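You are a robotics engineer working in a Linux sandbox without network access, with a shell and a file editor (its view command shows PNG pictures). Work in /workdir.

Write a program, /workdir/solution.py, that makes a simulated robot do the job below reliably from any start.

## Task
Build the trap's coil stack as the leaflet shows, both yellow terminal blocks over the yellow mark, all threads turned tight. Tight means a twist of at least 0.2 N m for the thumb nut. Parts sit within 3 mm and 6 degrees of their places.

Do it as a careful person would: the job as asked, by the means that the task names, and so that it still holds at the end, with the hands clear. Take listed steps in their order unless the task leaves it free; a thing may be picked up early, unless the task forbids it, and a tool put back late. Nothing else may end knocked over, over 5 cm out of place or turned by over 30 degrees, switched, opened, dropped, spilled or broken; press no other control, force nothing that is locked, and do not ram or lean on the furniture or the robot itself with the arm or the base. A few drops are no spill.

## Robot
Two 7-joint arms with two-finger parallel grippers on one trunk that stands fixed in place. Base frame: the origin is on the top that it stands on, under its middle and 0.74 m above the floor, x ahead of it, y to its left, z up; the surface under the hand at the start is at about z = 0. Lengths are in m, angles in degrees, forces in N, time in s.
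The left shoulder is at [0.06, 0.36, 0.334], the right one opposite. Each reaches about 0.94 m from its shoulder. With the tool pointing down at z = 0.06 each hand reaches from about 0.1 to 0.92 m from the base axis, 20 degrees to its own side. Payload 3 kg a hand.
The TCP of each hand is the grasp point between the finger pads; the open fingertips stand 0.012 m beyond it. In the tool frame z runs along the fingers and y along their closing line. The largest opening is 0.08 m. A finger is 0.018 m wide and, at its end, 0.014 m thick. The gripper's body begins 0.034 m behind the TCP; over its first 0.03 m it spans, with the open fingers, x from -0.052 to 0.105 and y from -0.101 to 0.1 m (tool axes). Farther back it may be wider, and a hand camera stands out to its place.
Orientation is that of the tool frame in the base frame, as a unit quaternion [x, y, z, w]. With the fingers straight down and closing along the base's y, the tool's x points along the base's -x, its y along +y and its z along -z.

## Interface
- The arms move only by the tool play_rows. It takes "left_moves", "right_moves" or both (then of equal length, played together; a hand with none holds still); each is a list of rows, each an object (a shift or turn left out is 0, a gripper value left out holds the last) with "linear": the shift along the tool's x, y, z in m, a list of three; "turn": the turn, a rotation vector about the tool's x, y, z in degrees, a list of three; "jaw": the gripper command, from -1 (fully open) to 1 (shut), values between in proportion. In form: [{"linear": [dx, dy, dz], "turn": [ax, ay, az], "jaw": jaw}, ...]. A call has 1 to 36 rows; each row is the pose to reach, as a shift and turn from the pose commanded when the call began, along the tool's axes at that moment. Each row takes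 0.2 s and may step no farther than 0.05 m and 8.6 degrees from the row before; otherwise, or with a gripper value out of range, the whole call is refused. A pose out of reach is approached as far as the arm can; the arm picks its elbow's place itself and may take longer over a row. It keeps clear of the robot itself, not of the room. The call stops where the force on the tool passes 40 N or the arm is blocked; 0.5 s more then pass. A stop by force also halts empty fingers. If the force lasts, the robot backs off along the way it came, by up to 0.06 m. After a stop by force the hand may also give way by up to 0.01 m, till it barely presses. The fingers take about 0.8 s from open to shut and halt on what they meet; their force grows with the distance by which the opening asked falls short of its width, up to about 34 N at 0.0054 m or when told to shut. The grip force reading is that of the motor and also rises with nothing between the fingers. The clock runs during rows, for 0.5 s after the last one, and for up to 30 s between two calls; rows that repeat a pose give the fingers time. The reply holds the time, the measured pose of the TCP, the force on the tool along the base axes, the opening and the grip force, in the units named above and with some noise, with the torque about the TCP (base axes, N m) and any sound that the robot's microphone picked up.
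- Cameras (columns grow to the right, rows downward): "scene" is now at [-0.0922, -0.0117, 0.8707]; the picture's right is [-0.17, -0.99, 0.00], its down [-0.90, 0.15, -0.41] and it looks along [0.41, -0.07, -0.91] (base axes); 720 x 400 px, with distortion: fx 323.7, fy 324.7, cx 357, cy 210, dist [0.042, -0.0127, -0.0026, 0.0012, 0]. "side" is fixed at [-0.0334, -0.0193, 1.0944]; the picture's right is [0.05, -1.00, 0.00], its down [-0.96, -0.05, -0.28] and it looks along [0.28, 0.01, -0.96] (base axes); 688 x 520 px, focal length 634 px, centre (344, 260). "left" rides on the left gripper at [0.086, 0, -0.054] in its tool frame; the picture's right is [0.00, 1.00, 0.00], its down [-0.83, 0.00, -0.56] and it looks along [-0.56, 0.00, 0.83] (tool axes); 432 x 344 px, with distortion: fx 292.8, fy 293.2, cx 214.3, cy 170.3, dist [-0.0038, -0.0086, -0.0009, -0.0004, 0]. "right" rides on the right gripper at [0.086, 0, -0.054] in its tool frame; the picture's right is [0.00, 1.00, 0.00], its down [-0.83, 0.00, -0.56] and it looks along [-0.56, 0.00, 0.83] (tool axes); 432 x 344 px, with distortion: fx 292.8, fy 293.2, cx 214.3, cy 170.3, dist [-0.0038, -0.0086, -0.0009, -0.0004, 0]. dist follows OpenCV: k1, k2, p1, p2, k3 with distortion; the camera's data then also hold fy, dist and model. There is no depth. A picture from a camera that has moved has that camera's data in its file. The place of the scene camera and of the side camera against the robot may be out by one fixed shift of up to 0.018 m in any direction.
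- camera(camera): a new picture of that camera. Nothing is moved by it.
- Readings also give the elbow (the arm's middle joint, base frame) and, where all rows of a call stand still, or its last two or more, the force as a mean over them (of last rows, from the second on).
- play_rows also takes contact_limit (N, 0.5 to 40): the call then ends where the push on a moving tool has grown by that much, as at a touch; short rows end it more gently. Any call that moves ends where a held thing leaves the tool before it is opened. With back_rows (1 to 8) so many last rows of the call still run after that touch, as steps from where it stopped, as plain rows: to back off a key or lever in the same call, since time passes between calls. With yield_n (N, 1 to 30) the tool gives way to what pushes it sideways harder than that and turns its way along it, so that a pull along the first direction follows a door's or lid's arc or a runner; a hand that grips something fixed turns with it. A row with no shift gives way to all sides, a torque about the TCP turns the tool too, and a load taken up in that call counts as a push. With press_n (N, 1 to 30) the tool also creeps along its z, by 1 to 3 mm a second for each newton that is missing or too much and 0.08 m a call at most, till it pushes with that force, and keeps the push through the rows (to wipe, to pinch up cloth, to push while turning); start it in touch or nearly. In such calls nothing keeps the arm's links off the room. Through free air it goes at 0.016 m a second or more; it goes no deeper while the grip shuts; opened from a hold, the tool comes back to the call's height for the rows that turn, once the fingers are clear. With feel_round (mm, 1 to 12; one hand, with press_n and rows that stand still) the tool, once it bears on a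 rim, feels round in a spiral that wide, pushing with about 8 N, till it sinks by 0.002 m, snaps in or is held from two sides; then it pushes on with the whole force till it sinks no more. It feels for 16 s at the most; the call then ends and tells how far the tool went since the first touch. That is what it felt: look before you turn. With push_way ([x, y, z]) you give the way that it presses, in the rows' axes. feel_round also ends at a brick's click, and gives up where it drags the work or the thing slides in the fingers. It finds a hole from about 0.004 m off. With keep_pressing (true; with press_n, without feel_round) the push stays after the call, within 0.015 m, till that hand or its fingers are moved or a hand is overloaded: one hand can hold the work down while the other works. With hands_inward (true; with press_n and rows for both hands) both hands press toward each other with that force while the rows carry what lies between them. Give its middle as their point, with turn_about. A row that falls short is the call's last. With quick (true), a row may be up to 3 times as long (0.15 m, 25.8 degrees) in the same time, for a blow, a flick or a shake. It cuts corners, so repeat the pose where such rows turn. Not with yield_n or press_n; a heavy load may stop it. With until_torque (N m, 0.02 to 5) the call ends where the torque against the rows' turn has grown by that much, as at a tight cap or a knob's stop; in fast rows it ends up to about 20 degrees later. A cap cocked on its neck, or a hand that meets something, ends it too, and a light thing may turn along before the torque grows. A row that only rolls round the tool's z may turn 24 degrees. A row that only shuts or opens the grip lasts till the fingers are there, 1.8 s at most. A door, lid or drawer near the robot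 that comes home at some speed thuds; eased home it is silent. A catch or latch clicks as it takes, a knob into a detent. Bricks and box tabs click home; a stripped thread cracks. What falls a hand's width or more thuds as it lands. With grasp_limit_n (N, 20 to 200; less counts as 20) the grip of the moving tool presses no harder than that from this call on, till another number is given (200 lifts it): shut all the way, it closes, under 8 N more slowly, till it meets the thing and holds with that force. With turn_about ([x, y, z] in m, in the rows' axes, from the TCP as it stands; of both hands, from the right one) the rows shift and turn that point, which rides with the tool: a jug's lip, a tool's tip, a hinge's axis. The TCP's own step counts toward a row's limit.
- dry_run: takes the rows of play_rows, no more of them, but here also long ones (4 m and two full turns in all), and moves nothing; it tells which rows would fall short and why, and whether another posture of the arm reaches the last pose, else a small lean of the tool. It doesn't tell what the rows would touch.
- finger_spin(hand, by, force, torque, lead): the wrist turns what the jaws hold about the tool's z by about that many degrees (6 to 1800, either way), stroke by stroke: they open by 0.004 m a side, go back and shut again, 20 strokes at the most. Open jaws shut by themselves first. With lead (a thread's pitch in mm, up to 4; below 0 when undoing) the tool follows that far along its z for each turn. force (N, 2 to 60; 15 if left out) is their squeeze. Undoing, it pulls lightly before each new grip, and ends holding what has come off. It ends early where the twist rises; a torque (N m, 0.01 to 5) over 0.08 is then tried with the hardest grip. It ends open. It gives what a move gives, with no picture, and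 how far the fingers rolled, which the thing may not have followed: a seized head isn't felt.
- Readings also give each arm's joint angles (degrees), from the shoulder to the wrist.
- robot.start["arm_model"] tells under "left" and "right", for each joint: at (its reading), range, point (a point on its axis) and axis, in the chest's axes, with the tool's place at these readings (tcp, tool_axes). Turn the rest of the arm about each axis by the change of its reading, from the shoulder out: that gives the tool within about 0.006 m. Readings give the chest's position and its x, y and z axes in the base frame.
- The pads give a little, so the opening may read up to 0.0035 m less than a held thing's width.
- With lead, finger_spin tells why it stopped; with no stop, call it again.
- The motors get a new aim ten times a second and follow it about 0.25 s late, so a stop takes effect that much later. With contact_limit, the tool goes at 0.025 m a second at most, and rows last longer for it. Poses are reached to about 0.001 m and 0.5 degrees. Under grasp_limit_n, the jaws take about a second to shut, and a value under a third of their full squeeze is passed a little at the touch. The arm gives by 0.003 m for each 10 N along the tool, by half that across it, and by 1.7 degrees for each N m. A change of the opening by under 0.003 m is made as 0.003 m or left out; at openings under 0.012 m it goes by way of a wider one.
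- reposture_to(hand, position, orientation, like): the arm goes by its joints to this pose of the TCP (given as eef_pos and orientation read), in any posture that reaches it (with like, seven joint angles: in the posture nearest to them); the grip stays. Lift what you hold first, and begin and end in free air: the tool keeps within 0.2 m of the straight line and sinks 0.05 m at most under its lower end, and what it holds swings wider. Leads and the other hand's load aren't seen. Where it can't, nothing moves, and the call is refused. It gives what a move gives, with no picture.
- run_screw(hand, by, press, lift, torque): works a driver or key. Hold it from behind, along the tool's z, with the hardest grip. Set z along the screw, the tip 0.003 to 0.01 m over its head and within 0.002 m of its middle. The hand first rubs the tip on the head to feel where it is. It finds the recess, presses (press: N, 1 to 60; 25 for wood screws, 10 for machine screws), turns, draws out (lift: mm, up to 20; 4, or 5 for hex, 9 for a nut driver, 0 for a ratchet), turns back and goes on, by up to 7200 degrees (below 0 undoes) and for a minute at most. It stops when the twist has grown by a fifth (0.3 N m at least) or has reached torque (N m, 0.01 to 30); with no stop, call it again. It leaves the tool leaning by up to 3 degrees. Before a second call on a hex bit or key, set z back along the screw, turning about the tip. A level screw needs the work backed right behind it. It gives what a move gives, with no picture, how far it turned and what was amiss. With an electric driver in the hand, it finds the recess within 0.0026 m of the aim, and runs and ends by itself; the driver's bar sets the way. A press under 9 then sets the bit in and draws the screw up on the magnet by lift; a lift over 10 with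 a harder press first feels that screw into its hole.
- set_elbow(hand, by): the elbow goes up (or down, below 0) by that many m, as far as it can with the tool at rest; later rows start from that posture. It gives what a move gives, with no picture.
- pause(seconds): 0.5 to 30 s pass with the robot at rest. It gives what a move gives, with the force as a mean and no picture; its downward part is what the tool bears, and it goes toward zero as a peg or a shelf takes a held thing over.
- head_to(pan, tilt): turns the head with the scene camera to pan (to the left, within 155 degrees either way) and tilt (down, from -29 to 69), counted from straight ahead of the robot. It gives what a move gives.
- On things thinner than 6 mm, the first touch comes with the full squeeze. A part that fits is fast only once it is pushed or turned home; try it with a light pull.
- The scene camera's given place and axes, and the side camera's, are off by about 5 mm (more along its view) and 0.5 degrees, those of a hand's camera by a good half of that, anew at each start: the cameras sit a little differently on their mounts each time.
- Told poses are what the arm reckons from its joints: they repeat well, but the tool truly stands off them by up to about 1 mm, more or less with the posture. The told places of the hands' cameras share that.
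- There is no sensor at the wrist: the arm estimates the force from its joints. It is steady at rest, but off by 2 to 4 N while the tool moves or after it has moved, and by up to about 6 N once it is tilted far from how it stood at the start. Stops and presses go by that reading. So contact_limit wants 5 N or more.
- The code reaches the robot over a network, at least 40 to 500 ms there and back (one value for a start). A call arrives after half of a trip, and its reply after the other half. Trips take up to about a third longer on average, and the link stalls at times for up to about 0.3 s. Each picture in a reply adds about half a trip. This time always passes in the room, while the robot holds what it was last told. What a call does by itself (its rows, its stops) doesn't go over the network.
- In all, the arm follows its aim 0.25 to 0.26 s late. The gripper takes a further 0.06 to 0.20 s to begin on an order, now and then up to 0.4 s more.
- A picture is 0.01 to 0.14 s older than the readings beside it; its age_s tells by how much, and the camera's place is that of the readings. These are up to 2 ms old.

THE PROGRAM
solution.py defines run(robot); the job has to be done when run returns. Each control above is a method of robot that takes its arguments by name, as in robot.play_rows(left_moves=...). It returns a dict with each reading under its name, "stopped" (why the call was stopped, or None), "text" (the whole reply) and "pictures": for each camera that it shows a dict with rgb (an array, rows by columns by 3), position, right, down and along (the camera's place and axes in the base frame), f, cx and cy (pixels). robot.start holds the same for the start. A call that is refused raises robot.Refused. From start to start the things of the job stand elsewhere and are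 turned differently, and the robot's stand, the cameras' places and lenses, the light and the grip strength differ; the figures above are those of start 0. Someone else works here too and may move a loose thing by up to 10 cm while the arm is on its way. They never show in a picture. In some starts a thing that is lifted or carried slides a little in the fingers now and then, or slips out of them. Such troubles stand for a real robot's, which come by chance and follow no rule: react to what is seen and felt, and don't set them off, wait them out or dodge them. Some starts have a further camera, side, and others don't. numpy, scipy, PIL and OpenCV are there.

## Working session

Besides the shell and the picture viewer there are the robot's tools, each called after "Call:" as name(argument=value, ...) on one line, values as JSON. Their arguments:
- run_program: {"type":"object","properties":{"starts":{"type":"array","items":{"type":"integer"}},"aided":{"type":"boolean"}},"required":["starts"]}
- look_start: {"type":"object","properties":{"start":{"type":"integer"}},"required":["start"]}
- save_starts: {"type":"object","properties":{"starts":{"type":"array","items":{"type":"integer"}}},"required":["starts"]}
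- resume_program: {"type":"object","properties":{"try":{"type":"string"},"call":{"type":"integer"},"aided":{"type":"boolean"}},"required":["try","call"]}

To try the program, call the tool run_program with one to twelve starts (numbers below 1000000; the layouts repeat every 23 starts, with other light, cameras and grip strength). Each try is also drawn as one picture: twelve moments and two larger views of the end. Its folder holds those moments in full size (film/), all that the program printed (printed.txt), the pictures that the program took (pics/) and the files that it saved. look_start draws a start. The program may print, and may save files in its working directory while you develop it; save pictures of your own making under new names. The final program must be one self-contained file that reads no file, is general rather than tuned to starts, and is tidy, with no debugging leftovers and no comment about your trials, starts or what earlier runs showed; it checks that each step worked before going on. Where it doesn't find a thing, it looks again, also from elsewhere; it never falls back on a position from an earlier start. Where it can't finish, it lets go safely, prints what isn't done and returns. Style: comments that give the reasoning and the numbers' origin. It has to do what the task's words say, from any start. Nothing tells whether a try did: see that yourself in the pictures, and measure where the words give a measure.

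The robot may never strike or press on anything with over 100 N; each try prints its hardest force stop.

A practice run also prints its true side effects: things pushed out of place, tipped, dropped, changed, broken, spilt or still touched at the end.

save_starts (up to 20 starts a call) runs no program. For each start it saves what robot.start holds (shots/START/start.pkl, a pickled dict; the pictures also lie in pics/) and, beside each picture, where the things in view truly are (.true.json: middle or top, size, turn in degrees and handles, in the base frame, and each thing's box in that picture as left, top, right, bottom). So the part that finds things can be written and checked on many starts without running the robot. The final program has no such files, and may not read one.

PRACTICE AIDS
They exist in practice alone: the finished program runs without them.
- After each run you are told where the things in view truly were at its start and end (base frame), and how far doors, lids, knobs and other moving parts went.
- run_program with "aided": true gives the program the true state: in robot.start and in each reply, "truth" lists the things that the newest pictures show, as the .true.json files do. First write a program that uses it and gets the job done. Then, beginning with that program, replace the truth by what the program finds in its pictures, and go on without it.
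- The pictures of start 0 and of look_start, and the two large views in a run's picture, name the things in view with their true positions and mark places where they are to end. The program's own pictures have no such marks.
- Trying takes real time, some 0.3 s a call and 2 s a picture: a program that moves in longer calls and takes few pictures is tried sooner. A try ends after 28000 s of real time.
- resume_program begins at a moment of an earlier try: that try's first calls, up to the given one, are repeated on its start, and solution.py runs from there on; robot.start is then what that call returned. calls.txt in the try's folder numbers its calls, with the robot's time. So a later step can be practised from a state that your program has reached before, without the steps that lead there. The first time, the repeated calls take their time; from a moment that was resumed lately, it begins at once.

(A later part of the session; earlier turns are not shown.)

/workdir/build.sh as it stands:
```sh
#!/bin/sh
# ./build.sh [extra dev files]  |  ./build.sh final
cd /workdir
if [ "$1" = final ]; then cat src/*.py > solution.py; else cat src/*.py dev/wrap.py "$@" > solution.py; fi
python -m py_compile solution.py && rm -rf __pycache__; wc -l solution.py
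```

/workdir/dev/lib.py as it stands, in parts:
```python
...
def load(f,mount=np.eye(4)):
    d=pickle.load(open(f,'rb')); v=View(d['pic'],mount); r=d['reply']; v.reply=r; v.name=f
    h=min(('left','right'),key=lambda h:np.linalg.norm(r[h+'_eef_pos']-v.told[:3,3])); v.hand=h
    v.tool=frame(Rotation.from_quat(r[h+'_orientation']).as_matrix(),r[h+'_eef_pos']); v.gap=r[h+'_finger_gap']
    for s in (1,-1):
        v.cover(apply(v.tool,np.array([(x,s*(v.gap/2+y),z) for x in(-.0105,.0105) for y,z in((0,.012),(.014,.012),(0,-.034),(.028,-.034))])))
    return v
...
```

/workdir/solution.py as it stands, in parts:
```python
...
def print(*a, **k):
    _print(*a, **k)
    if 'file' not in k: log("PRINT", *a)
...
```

Call:
run_program(starts=[706,729,752,728])

```text
start 706: the program ran to its end; ended at 1252 s after 350 calls; force stops 0; side effects: none; picture: runs/032_start706/film.png
truly, at the start (base frame, m): red coil middle [0.132, -0.164, 0.011], turned 138.0 degrees; blue coil middle [0.196, -0.465, 0.011], turned -33.0 degrees; cell cradle middle [0.413, 0.04, 0.008], turned 127.0 degrees; glass cell middle [0.166, 0.257, 0.011], turned -20.0 degrees; clamp plate middle [0.459, -0.567, 0.01], turned 146.0 degrees; spacer sleeve middle [0.486, 0.27, 0.014], turned -132.0 degrees; spacer sleeve middle [0.241, 0.362, 0.014], turned 56.0 degrees; spacer sleeve middle [0.278, 0.04, 0.014], turned 83.0 degrees; spacer sleeve middle [0.207, -0.007, 0.014], turned -132.0 degrees; thumb nut middle [0.284, -0.289, 0.008], turned -69.0 degrees; thumb nut middle [0.482, -0.419, 0.008], turned 80.0 degrees; thumb nut middle [0.334, -0.349, 0.008], turned -128.0 degrees; leaflet middle [0.609, -0.092, 0.133], turned -91.0 degrees; ruler middle [0.7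, 0.3, 0.002], turned -86.0 degrees
truly, at the end (base frame, m): red coil middle [0.35, -0.149, 0.025], turned -90.0 degrees; blue coil middle [0.35, -0.15, 0.08], turned -90.0 degrees; cell cradle middle [0.349, -0.149, 0.044], turned 90.0 degrees; glass cell middle [0.35, -0.15, 0.052], turned -91.0 degrees; clamp plate middle [0.35, -0.15, 0.1], turned -90.0 degrees; spacer sleeve middle [0.386, -0.197, 0.055], turned -102.0 degrees; spacer sleeve middle [0.314, -0.197, 0.055], turned 116.0 degrees; spacer sleeve middle [0.387, -0.103, 0.055], turned 68.0 degrees; spacer sleeve middle [0.315, -0.103, 0.055], turned -176.0 degrees; thumb nut middle [0.386, -0.103, 0.103], turned -124.0 degrees; thumb nut middle [0.314, -0.197, 0.103], turned 87.0 degrees; thumb nut middle [0.386, -0.197, 0.103], turned 90.0 degrees; thumb nut middle [0.314, -0.103, 0.103], turned 172.0 degrees
Trying again: no way was found for the right arm.
Trying again: no way was found for the right arm.
The stack is built and its four nuts are tight.
end t=1252 real=1700

start 729: the program ran to its end; ended at 1581 s after 440 calls; force stops 0; side effects: none; picture: runs/032_start729/film.png
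truly, at the start (base frame, m): red coil middle [0.132, -0.164, 0.011], turned 138.0 degrees; blue coil middle [0.196, -0.464, 0.011], turned -33.0 degrees; cell cradle middle [0.413, 0.04, 0.008], turned 127.0 degrees; glass cell middle [0.165, 0.257, 0.011], turned -20.0 degrees; clamp plate middle [0.459, -0.566, 0.01], turned 146.0 degrees; spacer sleeve middle [0.486, 0.27, 0.014], turned -132.0 degrees; spacer sleeve middle [0.241, 0.362, 0.014], turned 56.0 degrees; spacer sleeve middle [0.278, 0.04, 0.014], turned 83.0 degrees; spacer sleeve middle [0.207, -0.007, 0.014], turned -132.0 degrees; thumb nut middle [0.284, -0.289, 0.008], turned -68.0 degrees; thumb nut middle [0.482, -0.419, 0.008], turned 80.0 degrees; thumb nut middle [0.334, -0.349, 0.008], turned -128.0 degrees; leaflet middle [0.61, -0.092, 0.133], turned -91.0 degrees; ruler middle [0.7, 0.3, 0.002], turned -86.0 degrees
truly, at the end (base frame, m): red coil middle [0.35, -0.15, 0.025], turned -90.0 degrees; blue coil middle [0.349, -0.15, 0.08], turned -90.0 degrees; cell cradle middle [0.351, -0.149, 0.044], turned 90.0 degrees; glass cell middle [0.35, -0.149, 0.052], turned -90.0 degrees; clamp plate middle [0.349, -0.15, 0.1], turned -90.0 degrees; spacer sleeve middle [0.386, -0.103, 0.055], turned -72.0 degrees; spacer sleeve middle [0.314, -0.197, 0.055], turned 116.0 degrees; spacer sleeve middle [0.386, -0.197, 0.055], turned 38.0 degrees; spacer sleeve middle [0.314, -0.103, 0.055], turned 169.0 degrees; thumb nut middle [0.386, -0.103, 0.103], turned -30.0 degrees; thumb nut middle [0.314, -0.197, 0.103], turned 147.0 degrees; thumb nut middle [0.386, -0.197, 0.103], turned 82.0 degrees; thumb nut middle [0.314, -0.103, 0.103], turned 178.0 degrees
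Looking from elsewhere: no way was found for the left arm.
Looking from elsewhere: no way was found for the right arm.
Trying again: no way was found for the right arm.
Trying again: no way was found for the right arm.
The stack is built and its four nuts are tight.
end t=1580 real=2042

start 752: the program ran to its end; ended at 1163 s after 369 calls; force stops 0; side effects: none; picture: runs/032_start752/film.png
truly, at the start (base frame, m): red coil middle [0.132, -0.164, 0.011], turned 138.0 degrees; blue coil middle [0.196, -0.464, 0.011], turned -33.0 degrees; cell cradle middle [0.413, 0.04, 0.008], turned 127.0 degrees; glass cell middle [0.165, 0.257, 0.011], turned -20.0 degrees; clamp plate middle [0.459, -0.566, 0.01], turned 146.0 degrees; spacer sleeve middle [0.486, 0.27, 0.014], turned -132.0 degrees; spacer sleeve middle [0.241, 0.362, 0.014], turned 56.0 degrees; spacer sleeve middle [0.278, 0.04, 0.014], turned 83.0 degrees; spacer sleeve middle [0.207, -0.007, 0.014], turned -132.0 degrees; thumb nut middle [0.284, -0.289, 0.008], turned -68.0 degrees; thumb nut middle [0.225, -0.586, 0.008], turned 44.0 degrees; thumb nut middle [0.482, -0.419, 0.008], turned 80.0 degrees; thumb nut middle [0.334, -0.349, 0.008], turned -128.0 degrees; leaflet middle [0.61, -0.092, 0.133], turned -91.0 degrees; ruler middle [0.7, 0.3, 0.002], turned -86.0 degrees
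truly, at the end (base frame, m): red coil middle [0.35, -0.149, 0.025], turned -90.0 degrees; blue coil middle [0.351, -0.149, 0.08], turned -90.0 degrees; cell cradle middle [0.35, -0.149, 0.044], turned 90.0 degrees; glass cell middle [0.35, -0.148, 0.052], turned -90.0 degrees; clamp plate middle [0.351, -0.15, 0.1], turned -90.0 degrees; spacer sleeve middle [0.386, -0.103, 0.055], turned 168.0 degrees; spacer sleeve middle [0.315, -0.197, 0.055], turned 115.0 degrees; spacer sleeve middle [0.386, -0.197, 0.055], turned 53.0 degrees; spacer sleeve middle [0.314, -0.103, 0.055], turned -173.0 degrees; thumb nut middle [0.386, -0.103, 0.103], turned 27.0 degrees; thumb nut middle [0.314, -0.197, 0.103], turned 139.0 degrees; thumb nut middle [0.386, -0.197, 0.103], turned 73.0 degrees; thumb nut middle [0.314, -0.103, 0.103], turned -169.0 degrees
Trying again: no way was found for the right arm.
Trying again: no way was found for the right arm.
Trying again: no way was found for the right arm.
The stack is built and its four nuts are tight.
end t=1163 real=1666

start 728: the program ran to its end; ended at 1068 s after 294 calls; force stops 0; side effects: none; picture: runs/032_start728/film.png
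truly, at the start (base frame, m): red coil middle [0.266, 0.568, 0.011], turned 133.0 degrees; blue coil middle [0.141, -0.013, 0.011], turned 7.0 degrees; cell cradle middle [0.433, 0.34, 0.008], turned 103.0 degrees; glass cell middle [0.417, 0.613, 0.011], turned 66.0 degrees; clamp plate middle [0.155, 0.189, 0.01], turned -123.0 degrees; spacer sleeve middle [0.207, 0.311, 0.014], turned -23.0 degrees; spacer sleeve middle [0.407, 0.499, 0.014], turned 11.0 degrees; spacer sleeve middle [0.328, 0.281, 0.014], turned -39.0 degrees; spacer sleeve middle [0.463, 0.477, 0.014], turned 0.0 degrees; thumb nut middle [0.517, -0.237, 0.008], turned -50.0 degrees; thumb nut middle [0.255, 0.004, 0.008], turned -97.0 degrees; thumb nut middle [0.269, -0.097, 0.008], turned -163.0 degrees; thumb nut middle [0.498, -0.037, 0.008], turned -81.0 degrees; leaflet middle [0.66, 0.085, 0.133], turned -89.0 degrees
truly, at the end (base frame, m): red coil middle [0.351, 0.15, 0.025], turned -90.0 degrees; blue coil middle [0.351, 0.15, 0.08], turned -90.0 degrees; cell cradle middle [0.35, 0.15, 0.044], turned 90.0 degrees; glass cell middle [0.351, 0.15, 0.052], turned -89.0 degrees; clamp plate middle [0.35, 0.149, 0.1], turned -90.0 degrees; spacer sleeve middle [0.313, 0.103, 0.055], turned -38.0 degrees; spacer sleeve middle [0.386, 0.197, 0.055], turned -110.0 degrees; spacer sleeve middle [0.314, 0.197, 0.055], turned -84.0 degrees; spacer sleeve middle [0.385, 0.103, 0.055], turned 0.0 degrees; thumb nut middle [0.386, 0.103, 0.103], turned -55.0 degrees; thumb nut middle [0.386, 0.197, 0.103], turned -152.0 degrees; thumb nut middle [0.314, 0.103, 0.103], turned 36.0 degrees; thumb nut middle [0.314, 0.197, 0.103], turned -82.0 degrees
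The stack is built and its four nuts are tight.
end t=1068 real=1474
```

```bash
cd /workdir; cp -r src src_033; ./build.sh final; cp solution.py dev/final_033.txt; grep -c "development wrapper\|pickle\|open(" solution.py; ls runs | grep -c "start9[2-4][0-9]$"
```

```text
1973 solution.py
0
0
```

Call:
run_program(starts=[922,923,925,928,930,931,932,933,935,936,939,942])

```text
start 922: the program ran to its end; ended at 1270 s after 324 calls; force stops 0; side effects: none; picture: runs/033_start922/film.png
truly, at the start (base frame, m): red coil middle [0.149, 0.107, 0.011], turned 170.0 degrees; blue coil middle [0.459, -0.137, 0.011], turned -17.0 degrees; cell cradle middle [0.397, 0.385, 0.008], turned -78.0 degrees; glass cell middle [0.466, 0.556, 0.011], turned -150.0 degrees; clamp plate middle [0.289, -0.078, 0.01], turned -84.0 degrees; spacer sleeve middle [0.243, 0.45, 0.014], turned 143.0 degrees; spacer sleeve middle [0.287, 0.284, 0.014], turned -151.0 degrees; spacer sleeve middle [0.547, 0.56, 0.014], turned 125.0 degrees; thumb nut middle [0.404, -0.249, 0.008], turned 171.0 degrees; thumb nut middle [0.155, -0.06, 0.008], turned 131.0 degrees; thumb nut middle [0.212, -0.196, 0.008], turned 166.0 degrees; thumb nut middle [0.269, 0.025, 0.008], turned 136.0 degrees; leaflet middle [0.664, 0.149, 0.133], turned -90.0 degrees
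truly, at the end (base frame, m): red coil middle [0.351, 0.15, 0.025], turned -90.0 degrees; blue coil middle [0.351, 0.151, 0.08], turned -90.0 degrees; cell cradle middle [0.35, 0.149, 0.044], turned 90.0 degrees; glass cell middle [0.35, 0.149, 0.052], turned 90.0 degrees; clamp plate middle [0.35, 0.15, 0.1], turned -90.0 degrees; spacer sleeve middle [0.314, 0.197, 0.055], turned -141.0 degrees; spacer sleeve middle [0.386, 0.197, 0.055], turned -166.0 degrees; spacer sleeve middle [0.386, 0.103, 0.055], turned 5.0 degrees; thumb nut middle [0.314, 0.103, 0.103], turned 105.0 degrees; thumb nut middle [0.386, 0.197, 0.103], turned 113.0 degrees; thumb nut middle [0.386, 0.103, 0.103], turned -135.0 degrees; thumb nut middle [0.314, 0.197, 0.103], turned 161.0 degrees
Trying again: the red coil slipped out of the fingers.
Trying again: the jaws shut to 0 mm, which is not a thumb nut.
The stack is built and its four nuts are tight.

start 923: the program ran to its end; ended at 1229 s after 364 calls; force stops 0; side effects: none; picture: runs/033_start923/film.png
truly, at the start (base frame, m): red coil middle [0.22, 0.214, 0.011], turned 135.0 degrees; blue coil middle [0.374, -0.353, 0.011], turned -23.0 degrees; cell cradle middle [0.43, 0.123, 0.008], turned 98.0 degrees; glass cell middle [0.068, 0.222, 0.011], turned 153.0 degrees; clamp plate middle [0.209, -0.295, 0.01], turned 72.0 degrees; spacer sleeve middle [0.341, 0.275, 0.014], turned 153.0 degrees; spacer sleeve middle [0.288, 0.077, 0.014], turned -115.0 degrees; spacer sleeve middle [0.147, -0.07, 0.014], turned 102.0 degrees; spacer sleeve middle [0.213, 0.079, 0.014], turned -124.0 degrees; thumb nut middle [0.494, -0.406, 0.008], turned 37.0 degrees; thumb nut middle [0.202, -0.511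, 0.008], turned 61.0 degrees; thumb nut middle [0.266, -0.457, 0.008], turned -122.0 degrees; thumb nut middle [0.432, -0.233, 0.008], turned 157.0 degrees; leaflet middle [0.61, -0.106, 0.133], turned -88.0 degrees; ruler middle [0.65, 0.35, 0.002], turned -86.0 degrees
truly, at the end (base frame, m): red coil middle [0.3, -0.1, 0.025], turned -90.0 degrees; blue coil middle [0.3, -0.1, 0.08], turned -90.0 degrees; cell cradle middle [0.301, -0.101, 0.044], turned 90.0 degrees; glass cell middle [0.302, -0.101, 0.052], turned 90.0 degrees; clamp plate middle [0.3, -0.1, 0.1], turned 90.0 degrees; spacer sleeve middle [0.265, -0.053, 0.055], turned 152.0 degrees; spacer sleeve middle [0.336, -0.053, 0.055], turned -98.0 degrees; spacer sleeve middle [0.336, -0.147, 0.055], turned 145.0 degrees; spacer sleeve middle [0.264, -0.147, 0.055], turned 115.0 degrees; thumb nut middle [0.264, -0.053, 0.103], turned 115.0 degrees; thumb nut middle [0.264, -0.147, 0.103], turned -40.0 degrees; thumb nut middle [0.336, -0.053, 0.103], turned 51.0 degrees; thumb nut middle [0.336, -0.147, 0.103], turned 121.0 degrees
Trying again: the glass cell is not where it was.
Trying again: the blue coil is not where it was.
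Trying again: no way was found for the right arm.
The clamp plate did not go on; aiming anew.
The stack is built and its four nuts are tight.

start 925: the program ran to its end; ended at 1223 s after 309 calls; force stops 0; side effects: none; picture: runs/033_start925/film.png
truly, at the start (base frame, m): red coil middle [0.137, 0.026, 0.011], turned 108.0 degrees; blue coil middle [0.538, -0.402, 0.011], turned -103.0 degrees; cell cradle middle [0.465, 0.184, 0.008], turned -178.0 degrees; glass cell middle [0.235, 0.217, 0.011], turned 160.0 degrees; clamp plate middle [0.438, -0.234, 0.01], turned 120.0 degrees; spacer sleeve middle [0.334, 0.215, 0.014], turned 97.0 degrees; spacer sleeve middle [0.32, 0.303, 0.014], turned 124.0 degrees; spacer sleeve middle [0.164, 0.297, 0.014], turned -178.0 degrees; spacer sleeve middle [0.553, 0.357, 0.014], turned 55.0 degrees; thumb nut middle [0.127, -0.127, 0.008], turned 95.0 degrees; thumb nut middle [0.223, -0.092, 0.008], turned -128.0 degrees; thumb nut middle [0.24, -0.502, 0.008], turned 4.0 degrees; thumb nut middle [0.328, -0.37, 0.008], turned -134.0 degrees; leaflet middle [0.658, -0.004, 0.133], turned -88.0 degrees; ruler middle [0.7, 0.4, 0.002], turned -86.0 degrees
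truly, at the end (base frame, m): red coil middle [0.349, -0.05, 0.025], turned -90.0 degrees; blue coil middle [0.349, -0.05, 0.08], turned -90.0 degrees; cell cradle middle [0.35, -0.049, 0.044], turned -90.0 degrees; glass cell middle [0.35, -0.049, 0.052], turned 91.0 degrees; clamp plate middle [0.35, -0.05, 0.1], turned 90.0 degrees; spacer sleeve middle [0.386, -0.097, 0.055], turned 37.0 degrees; spacer sleeve middle [0.386, -0.003, 0.055], turned 109.0 degrees; spacer sleeve middle [0.314, -0.097, 0.055], turned -84.0 degrees; spacer sleeve middle [0.314, -0.002, 0.055], turned -79.0 degrees; thumb nut middle [0.314, -0.003, 0.103], turned 70.0 degrees; thumb nut middle [0.386, -0.003, 0.103], turned -114.0 degrees; thumb nut middle [0.314, -0.097, 0.103], turned -124.0 degrees; thumb nut middle [0.386, -0.097, 0.103], turned -103.0 degrees
Trying again: the jaws shut to 0 mm, which is not a cell cradle.
Trying again: the spacer sleeve needs another grip.
Trying again: the spacer sleeve needs another grip.
Trying again: the spacer sleeve needs another grip.
The stack is built and its four nuts are tight.

start 928: the program ran to its end; ended at 1203 s after 312 calls; force stops 0; side effects: none; picture: runs/033_start928/film.png
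truly, at the start (base frame, m): red coil middle [0.184, -0.227, 0.011], turned -60.0 degrees; blue coil middle [0.392, -0.459, 0.011], turned 22.0 degrees; cell cradle middle [0.154, -0.017, 0.008], turned -179.0 degrees; glass cell middle [0.214, 0.309, 0.011], turned -25.0 degrees; clamp plate middle [0.204, -0.457, 0.01], turned 131.0 degrees; spacer sleeve middle [0.289, 0.3, 0.014], turned -10.0 degrees; spacer sleeve middle [0.454, -0.047, 0.014], turned -125.0 degrees; spacer sleeve middle [0.367, -0.006, 0.014], turned 107.0 degrees; spacer sleeve middle [0.278, -0.032, 0.014], turned 57.0 degrees; thumb nut middle [0.506, -0.417, 0.008], turned -109.0 degrees; thumb nut middle [0.179, -0.613, 0.008], turned 111.0 degrees; thumb nut middle [0.27, -0.625, 0.008], turned -61.0 degrees; thumb nut middle [0.323, -0.312, 0.008], turned 164.0 degrees; leaflet middle [0.646, -0.115, 0.133], turned -94.0 degrees
truly, at the end (base frame, m): red coil middle [0.35, -0.15, 0.025], turned -89.0 degrees; blue coil middle [0.35, -0.15, 0.08], turned -90.0 degrees; cell cradle middle [0.35, -0.149, 0.044], turned -90.0 degrees; glass cell middle [0.351, -0.149, 0.052], turned -90.0 degrees; clamp plate middle [0.35, -0.149, 0.1], turned -90.0 degrees; spacer sleeve middle [0.314, -0.103, 0.055], turned -70.0 degrees; spacer sleeve middle [0.386, -0.197, 0.055], turned -170.0 degrees; spacer sleeve middle [0.386, -0.103, 0.055], turned 77.0 degrees; spacer sleeve middle [0.314, -0.196, 0.055], turned 27.0 degrees; thumb nut middle [0.386, -0.197, 0.103], turned -45.0 degrees; thumb nut middle [0.314, -0.197, 0.103], turned -142.0 degrees; thumb nut middle [0.386, -0.103, 0.103], turned 32.0 degrees; thumb nut middle [0.314, -0.103, 0.103], turned 180.0 degrees
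Trying again: the red coil slipped out of the fingers.
The stack is built and its four nuts are tight.

start 930: the program ran to its end; ended at 1102 s after 293 calls; force stops 0; side effects: none; picture: runs/033_start930/film.png
truly, at the start (base frame, m): red coil middle [0.252, 0.322, 0.011], turned 125.0 degrees; blue coil middle [0.187, 0.099, 0.011], turned -73.0 degrees; cell cradle middle [0.415, 0.416, 0.008], turned -16.0 degrees; glass cell middle [0.358, 0.544, 0.011], turned -179.0 degrees; clamp plate middle [0.057, -0.192, 0.01], turned -166.0 degrees; spacer sleeve middle [0.44, 0.662, 0.014], turned 129.0 degrees; spacer sleeve middle [0.255, 0.5, 0.014], turned 118.0 degrees; spacer sleeve middle [0.458, 0.323, 0.014], turned -150.0 degrees; spacer sleeve middle [0.425, 0.542, 0.014], turned -151.0 degrees; thumb nut middle [0.41, 0.021, 0.008], turned 9.0 degrees; thumb nut middle [0.385, -0.099, 0.008], turned -12.0 degrees; thumb nut middle [0.418, -0.179, 0.008], turned -139.0 degrees; thumb nut middle [0.549, -0.193, 0.008], turned 132.0 degrees; leaflet middle [0.624, 0.183, 0.133], turned -87.0 degrees
truly, at the end (base frame, m): red coil middle [0.35, 0.15, 0.025], turned -90.0 degrees; blue coil middle [0.35, 0.151, 0.08], turned -90.0 degrees; cell cradle middle [0.35, 0.149, 0.044], turned -90.0 degrees; glass cell middle [0.349, 0.149, 0.052], turned 90.0 degrees; clamp plate middle [0.351, 0.15, 0.1], turned 90.0 degrees; spacer sleeve middle [0.386, 0.103, 0.055], turned 98.0 degrees; spacer sleeve middle [0.314, 0.104, 0.055], turned 72.0 degrees; spacer sleeve middle [0.314, 0.197, 0.055], turned 90.0 degrees; spacer sleeve middle [0.386, 0.197, 0.055], turned 163.0 degrees; thumb nut middle [0.314, 0.103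, 0.103], turned -58.0 degrees; thumb nut middle [0.386, 0.197, 0.103], turned -66.0 degrees; thumb nut middle [0.386, 0.103, 0.103], turned 163.0 degrees; thumb nut middle [0.314, 0.197, 0.103], turned -178.0 degrees
The stack is built and its four nuts are tight.

start 931: the program ran to its end; ended at 1108 s after 328 calls; force stops 0; side effects: none; picture: runs/033_start931/film.png
truly, at the start (base frame, m): red coil middle [0.075, 0.186, 0.011], turned 141.0 degrees; blue coil middle [0.342, -0.374, 0.011], turned -41.0 degrees; cell cradle middle [0.409, 0.226, 0.008], turned -57.0 degrees; glass cell middle [0.287, 0.38, 0.011], turned -144.0 degrees; clamp plate middle [0.162, 0.023, 0.01], turned 2.0 degrees; spacer sleeve middle [0.457, 0.006, 0.014], turned -43.0 degrees; spacer sleeve middle [0.301, 0.128, 0.014], turned 58.0 degrees; spacer sleeve middle [0.32, 0.083, 0.014], turned 87.0 degrees; spacer sleeve middle [0.256, 0.105, 0.014], turned -148.0 degrees; thumb nut middle [0.178, -0.134, 0.008], turned -33.0 degrees; thumb nut middle [0.218, -0.528, 0.008], turned 38.0 degrees; thumb nut middle [0.167, -0.369, 0.008], turned 101.0 degrees; thumb nut middle [0.327, -0.208, 0.008], turned 152.0 degrees; leaflet middle [0.624, -0.022, 0.133], turned -94.0 degrees; ruler middle [0.7, 0.4, 0.002], turned -86.0 degrees
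truly, at the end (base frame, m): red coil middle [0.349, -0.05, 0.025], turned -90.0 degrees; blue coil middle [0.35, -0.05, 0.08], turned -90.0 degrees; cell cradle middle [0.349, -0.049, 0.044], turned -90.0 degrees; glass cell middle [0.349, -0.05, 0.052], turned 91.0 degrees; clamp plate middle [0.351, -0.05, 0.1], turned 90.0 degrees; spacer sleeve middle [0.314, -0.097, 0.055], turned -47.0 degrees; spacer sleeve middle [0.386, -0.004, 0.055], turned 8.0 degrees; spacer sleeve middle [0.314, -0.003, 0.055], turned 53.0 degrees; spacer sleeve middle [0.386, -0.097, 0.055], turned 164.0 degrees; thumb nut middle [0.386, -0.097, 0.103], turned 4.0 degrees; thumb nut middle [0.314, -0.097, 0.103], turned -61.0 degrees; thumb nut middle [0.386, -0.003, 0.103], turned 70.0 degrees; thumb nut middle [0.314, -0.003, 0.103], turned 159.0 degrees
Trying again: the fingers met something over the spacer sleeve.
The stack is built and its four nuts are tight.

start 932: the program ran to its end; ended at 1311 s after 394 calls; force stops 0; side effects: none; picture: runs/033_start932/film.png
truly, at the start (base frame, m): red coil middle [0.468, 0.365, 0.011], turned -57.0 degrees; blue coil middle [0.21, -0.167, 0.011], turned -106.0 degrees; cell cradle middle [0.652, 0.249, 0.008], turned 65.0 degrees; glass cell middle [0.55, 0.649, 0.011], turned 65.0 degrees; clamp plate middle [-0.107, -0.097, 0.01], turned 121.0 degrees; spacer sleeve middle [0.504, 0.128, 0.014], turned -57.0 degrees; spacer sleeve middle [0.51, 0.522, 0.014], turned -20.0 degrees; spacer sleeve middle [0.591, 0.401, 0.014], turned 24.0 degrees; spacer sleeve middle [0.69, 0.395, 0.014], turned -77.0 degrees; thumb nut middle [0.42, 0.035, 0.008], turned -76.0 degrees; thumb nut middle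 [0.128, -0.102, 0.008], turned -93.0 degrees; thumb nut middle [0.008, 0.163, 0.008], turned 44.0 degrees; thumb nut middle [0.179, 0.232, 0.008], turned -93.0 degrees; leaflet middle [0.493, -0.156, 0.133], turned -136.0 degrees
truly, at the end (base frame, m): red coil middle [0.353, 0.142, 0.025], turned -135.0 degrees; blue coil middle [0.353, 0.142, 0.08], turned -135.0 degrees; cell cradle middle [0.353, 0.141, 0.044], turned -135.0 degrees; glass cell middle [0.353, 0.142, 0.052], turned 45.0 degrees; clamp plate middle [0.353, 0.142, 0.1], turned 45.0 degrees; spacer sleeve middle [0.362, 0.2, 0.055], turned -27.0 degrees; spacer sleeve middle [0.346, 0.083, 0.055], turned -51.0 degrees; spacer sleeve middle [0.412, 0.149, 0.055], turned -4.0 degrees; spacer sleeve middle [0.295, 0.134, 0.055], turned 22.0 degrees; thumb nut middle [0.346, 0.083, 0.103], turned -147.0 degrees; thumb nut middle [0.412, 0.149, 0.103], turned -105.0 degrees; thumb nut middle [0.295, 0.134, 0.103], turned 75.0 degrees; thumb nut middle [0.361, 0.2, 0.103], turned -138.0 degrees
Trying again: the red coil slipped out of the fingers.
Trying again: the red coil slipped out of the fingers.
Trying again: the spacer sleeve slipped out of the fingers.
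Trying again: the jaws shut to 0 mm, which is not a spacer sleeve.
Trying again: the spacer sleeve needs another grip.
Trying again: the spacer sleeve is not where it was.
The stack is built and its four nuts are tight.

start 933: the program ran to its end; ended at 1029 s after 287 calls; force stops 0; side effects: none; picture: runs/033_start933/film.png
truly, at the start (base frame, m): red coil middle [0.099, 0.164, 0.011], turned 24.0 degrees; blue coil middle [0.477, -0.362, 0.011], turned -175.0 degrees; cell cradle middle [0.35, 0.193, 0.008], turned -99.0 degrees; glass cell middle [0.342, 0.362, 0.011], turned 53.0 degrees; clamp plate middle [0.133, -0.146, 0.01], turned 167.0 degrees; spacer sleeve middle [0.176, 0.48, 0.014], turned -56.0 degrees; spacer sleeve middle [0.23, 0.076, 0.014], turned 45.0 degrees; spacer sleeve middle [0.243, 0.006, 0.014], turned 13.0 degrees; spacer sleeve middle [0.514, 0.313, 0.014], turned 63.0 degrees; thumb nut middle [0.266, -0.263, 0.008], turned -142.0 degrees; thumb nut middle [0.337, -0.213, 0.008], turned -65.0 degrees; thumb nut middle [0.213, -0.333, 0.008], turned -68.0 degrees; thumb nut middle [0.346, -0.338, 0.008], turned -162.0 degrees; leaflet middle [0.58, -0.052, 0.133], turned -98.0 degrees; ruler middle [0.7, 0.4, 0.002], turned -86.0 degrees
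truly, at the end (base frame, m): red coil middle [0.349, -0.05, 0.025], turned -90.0 degrees; blue coil middle [0.351, -0.05, 0.08], turned -90.0 degrees; cell cradle middle [0.35, -0.049, 0.044], turned -90.0 degrees; glass cell middle [0.351, -0.049, 0.052], turned 90.0 degrees; clamp plate middle [0.35, -0.049, 0.1], turned -90.0 degrees; spacer sleeve middle [0.314, -0.096, 0.055], turned 159.0 degrees; spacer sleeve middle [0.386, -0.097, 0.055], turned 40.0 degrees; spacer sleeve middle [0.314, -0.003, 0.055], turned -6.0 degrees; spacer sleeve middle [0.386, -0.003, 0.055], turned -9.0 degrees; thumb nut middle [0.386, -0.003, 0.103], turned -152.0 degrees; thumb nut middle [0.314, -0.003, 0.103], turned -57.0 degrees; thumb nut middle [0.314, -0.097, 0.103], turned -104.0 degrees; thumb nut middle [0.386, -0.097, 0.103], turned 129.0 degrees
The stack is built and its four nuts are tight.

start 935: the program ran to its end; ended at 1190 s after 322 calls; force stops 0; side effects: none; picture: runs/033_start935/film.png
truly, at the start (base frame, m): red coil middle [0.266, 0.568, 0.011], turned 133.0 degrees; blue coil middle [0.141, -0.013, 0.011], turned 7.0 degrees; cell cradle middle [0.432, 0.34, 0.008], turned 103.0 degrees; glass cell middle [0.417, 0.613, 0.011], turned 66.0 degrees; clamp plate middle [0.155, 0.189, 0.01], turned -123.0 degrees; spacer sleeve middle [0.206, 0.311, 0.014], turned -23.0 degrees; spacer sleeve middle [0.407, 0.499, 0.014], turned 11.0 degrees; spacer sleeve middle [0.328, 0.282, 0.014], turned -39.0 degrees; spacer sleeve middle [0.462, 0.477, 0.014], turned 0.0 degrees; thumb nut middle [0.517, -0.237, 0.008], turned -49.0 degrees; thumb nut middle [0.255, 0.005, 0.008], turned -97.0 degrees; thumb nut middle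 [0.269, -0.096, 0.008], turned -163.0 degrees; thumb nut middle [0.498, -0.037, 0.008], turned -81.0 degrees; leaflet middle [0.66, 0.085, 0.133], turned -89.0 degrees; ruler middle [0.7, 0.6, 0.002], turned -86.0 degrees
truly, at the end (base frame, m): red coil middle [0.351, 0.151, 0.025], turned -90.0 degrees; blue coil middle [0.349, 0.15, 0.08], turned -90.0 degrees; cell cradle middle [0.351, 0.149, 0.044], turned 90.0 degrees; glass cell middle [0.351, 0.149, 0.052], turned -90.0 degrees; clamp plate middle [0.351, 0.149, 0.1], turned -90.0 degrees; spacer sleeve middle [0.314, 0.103, 0.055], turned -37.0 degrees; spacer sleeve middle [0.386, 0.104, 0.055], turned -6.0 degrees; spacer sleeve middle [0.314, 0.197, 0.055], turned -83.0 degrees; spacer sleeve middle [0.385, 0.197, 0.055], turned -30.0 degrees; thumb nut middle [0.386, 0.103, 0.103], turned -76.0 degrees; thumb nut middle [0.386, 0.197, 0.103], turned -158.0 degrees; thumb nut middle [0.314, 0.103, 0.103], turned 0.0 degrees; thumb nut middle [0.314, 0.197, 0.103], turned 2.0 degrees
Trying again: the cell cradle is not where it was.
Trying again: the jaws shut to 0 mm, which is not a spacer sleeve.
The stack is built and its four nuts are tight.

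start 936: the program ran to its end; ended at 1163 s after 319 calls; force stops 0; side effects: none; picture: runs/033_start936/film.png
truly, at the start (base frame, m): red coil middle [0.132, -0.164, 0.011], turned 138.0 degrees; blue coil middle [0.196, -0.464, 0.011], turned -33.0 degrees; cell cradle middle [0.413, 0.04, 0.008], turned 127.0 degrees; glass cell middle [0.165, 0.257, 0.011], turned -20.0 degrees; clamp plate middle [0.459, -0.566, 0.01], turned 146.0 degrees; spacer sleeve middle [0.486, 0.27, 0.014], turned -132.0 degrees; spacer sleeve middle [0.241, 0.362, 0.014], turned 56.0 degrees; spacer sleeve middle [0.278, 0.04, 0.014], turned 83.0 degrees; spacer sleeve middle [0.207, -0.007, 0.014], turned -132.0 degrees; thumb nut middle [0.284, -0.289, 0.008], turned -68.0 degrees; thumb nut middle [0.225, -0.586, 0.008], turned 44.0 degrees; thumb nut middle [0.482, -0.419, 0.008], turned 80.0 degrees; thumb nut middle [0.334, -0.349, 0.008], turned -128.0 degrees; leaflet middle [0.61, -0.092, 0.133], turned -91.0 degrees; ruler middle [0.7, 0.3, 0.002], turned -86.0 degrees
truly, at the end (base frame, m): red coil middle [0.35, -0.149, 0.025], turned -90.0 degrees; blue coil middle [0.351, -0.15, 0.08], turned -90.0 degrees; cell cradle middle [0.35, -0.149, 0.044], turned 90.0 degrees; glass cell middle [0.35, -0.149, 0.052], turned -89.0 degrees; clamp plate middle [0.351, -0.149, 0.1], turned -90.0 degrees; spacer sleeve middle [0.314, -0.196, 0.055], turned 110.0 degrees; spacer sleeve middle [0.315, -0.103, 0.055], turned 101.0 degrees; spacer sleeve middle [0.386, -0.197, 0.055], turned 63.0 degrees; spacer sleeve middle [0.387, -0.103, 0.055], turned -138.0 degrees; thumb nut middle [0.314, -0.103, 0.103], turned -48.0 degrees; thumb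 nut middle [0.314, -0.197, 0.103], turned 130.0 degrees; thumb nut middle [0.386, -0.197, 0.103], turned 87.0 degrees; thumb nut middle [0.386, -0.103, 0.103], turned -151.0 degrees
Trying again: the blue coil slipped out of the fingers.
The stack is built and its four nuts are tight.

start 939: the program ran to its end; ended at 1244 s after 344 calls; force stops 0; side effects: none; picture: runs/033_start939/film.png
truly, at the start (base frame, m): red coil middle [0.116, 0.176, 0.011], turned -7.0 degrees; blue coil middle [0.351, -0.205, 0.011], turned -108.0 degrees; cell cradle middle [0.416, 0.174, 0.008], turned -97.0 degrees; glass cell middle [0.381, 0.304, 0.011], turned -46.0 degrees; clamp plate middle [0.138, -0.062, 0.01], turned -103.0 degrees; spacer sleeve middle [0.26, 0.234, 0.014], turned 18.0 degrees; spacer sleeve middle [0.291, 0.305, 0.014], turned -74.0 degrees; spacer sleeve middle [0.221, 0.467, 0.014], turned -39.0 degrees; spacer sleeve middle [0.333, 0.161, 0.014], turned -85.0 degrees; thumb nut middle [0.014, -0.103, 0.008], turned -81.0 degrees; thumb nut middle [0.4, -0.33, 0.008], turned -160.0 degrees; thumb nut middle [0.23, -0.398, 0.008], turned 58.0 degrees; thumb nut middle [0.486, -0.292, 0.008], turned 179.0 degrees; leaflet middle [0.597, -0.016, 0.133], turned -91.0 degrees; ruler middle [0.65, 0.45, 0.002], turned -86.0 degrees
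truly, at the end (base frame, m): red coil middle [0.3, 0.0, 0.025], turned -90.0 degrees; blue coil middle [0.299, 0.001, 0.08], turned -90.0 degrees; cell cradle middle [0.301, 0.001, 0.044], turned -90.0 degrees; glass cell middle [0.301, 0.001, 0.052], turned -90.0 degrees; clamp plate middle [0.3, 0.0, 0.1], turned -90.0 degrees; spacer sleeve middle [0.336, -0.047, 0.055], turned 19.0 degrees; spacer sleeve middle [0.264, 0.047, 0.055], turned 110.0 degrees; spacer sleeve middle [0.264, -0.046, 0.055], turned -98.0 degrees; spacer sleeve middle [0.336, 0.047, 0.055], turned -54.0 degrees; thumb nut middle [0.264, -0.047, 0.103], turned 0.0 degrees; thumb nut middle [0.336, -0.047, 0.103], turned 128.0 degrees; thumb nut middle [0.336, 0.047, 0.103], turned 30.0 degrees; thumb nut middle [0.264, 0.047, 0.103], turned -172.0 degrees
Trying again: the thumb nut slipped out of the fingers.
Trying again: the thumb nut needs another grip.
The stack is built and its four nuts are tight.

start 942: the program ran to its end; ended at 1192 s after 312 calls; force stops 0; side effects: none; picture: runs/033_start942/film.png
truly, at the start (base frame, m): red coil middle [0.224, 0.627, 0.011], turned -102.0 degrees; blue coil middle [0.451, -0.245, 0.011], turned 58.0 degrees; cell cradle middle [0.344, 0.368, 0.008], turned 15.0 degrees; glass cell middle [0.473, 0.501, 0.011], turned -88.0 degrees; clamp plate middle [0.138, 0.045, 0.01], turned -78.0 degrees; spacer sleeve middle [0.315, 0.523, 0.014], turned -148.0 degrees; spacer sleeve middle [0.36, 0.467, 0.014], turned 167.0 degrees; spacer sleeve middle [0.467, 0.182, 0.014], turned 62.0 degrees; spacer sleeve middle [0.196, 0.24, 0.014], turned 51.0 degrees; thumb nut middle [0.471, -0.027, 0.008], turned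 177.0 degrees; thumb nut middle [0.102, -0.164, 0.008], turned 86.0 degrees; thumb nut middle [0.382, -0.054, 0.008], turned -44.0 degrees; thumb nut middle [0.366, 0.015, 0.008], turned 46.0 degrees; leaflet middle [0.642, 0.068, 0.133], turned -93.0 degrees
truly, at the end (base frame, m): red coil middle [0.35, 0.151, 0.025], turned -90.0 degrees; blue coil middle [0.35, 0.15, 0.08], turned -90.0 degrees; cell cradle middle [0.349, 0.149, 0.044], turned 90.0 degrees; glass cell middle [0.349, 0.149, 0.052], turned 90.0 degrees; clamp plate middle [0.35, 0.149, 0.1], turned -90.0 degrees; spacer sleeve middle [0.314, 0.197, 0.055], turned 137.0 degrees; spacer sleeve middle [0.386, 0.103, 0.055], turned 62.0 degrees; spacer sleeve middle [0.386, 0.197, 0.055], turned 8.0 degrees; thumb nut middle [0.314, 0.197, 0.103], turned -91.0 degrees; thumb nut middle [0.314, 0.103, 0.103], turned 51.0 degrees; thumb nut middle [0.386, 0.103, 0.103], turned 153.0 degrees; thumb nut middle [0.386, 0.197, 0.103], turned -21.0 degrees
Trying again: the jaws shut to 0 mm, which is not a cell cradle.
The stack is built and its four nuts are tight.
```

```bash
cd /workdir; cmp solution.py runs/033_start922/solution.py && echo "solution.py is the program that ran"; python - <<'EOF'
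from PIL import Image, ImageDraw
import glob, os, json
import numpy as np
fs=sorted(f for f in glob.glob('runs/033_start922/pics/*.png') if 'scene' not in f and 'side' not in f)
near=[]
for f in fs:
    j=json.load(open(f[:-4]+'.json')); p=np.array(j['position'])
    if np.hypot(p[0]-.35,p[1]-.15)<.17 and p[2]<.26: near.append(f)
print([os.path.basename(f)[:-4] for f in near])
sel=near[-16:-7]
W=Image.new('RGB',(432*3,344*3))
for i,f in enumerate(sel):
    im=Image.open(f).convert('RGB'); ImageDraw.Draw(im).text((4,4),os.path.basename(f),fill=(255,255,0))
    W.paste(im,(432*(i%3),344*(i//3)))
W.save('/tmp/a.png')
EOF
grep -c "slipped out" runs/033_start*/printed.txt
```

```text
solution.py is the program that ran
['020_right', '051_right', '059_right', '067_left', '081_left', '089_left', '104_left', '114_left', '130_left', '137_left', '143_right', '152_right', '159_right', '169_right', '176_right', '205_left', '212_left', '224_left', '230_left', '242_left', '249_left', '269_left', '286_left', '299_right', '314_right', '328_left', '344_left', '356_left', '372_left']
runs/033_start922/printed.txt:1
runs/033_start923/printed.txt:0
runs/033_start925/printed.txt:0
runs/033_start928/printed.txt:1
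runs/033_start930/printed.txt:0
runs/033_start931/printed.txt:0
runs/033_start932/printed.txt:3
runs/033_start933/printed.txt:0
runs/033_start935/printed.txt:0
runs/033_start936/printed.txt:1
runs/033_start939/printed.txt:1
runs/033_start942/printed.txt:0
```

View /tmp/a.png

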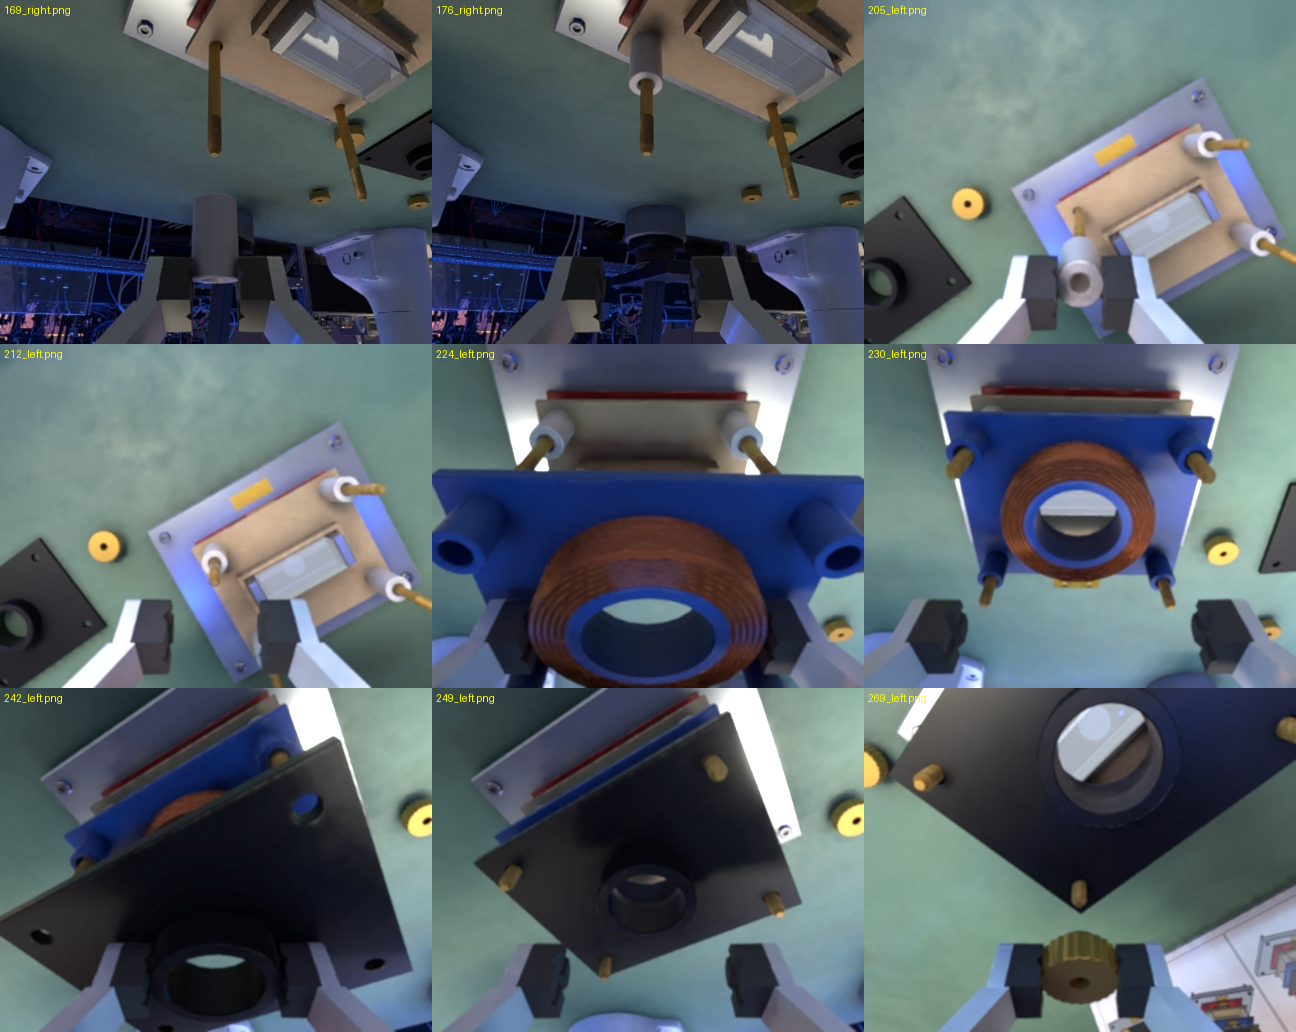

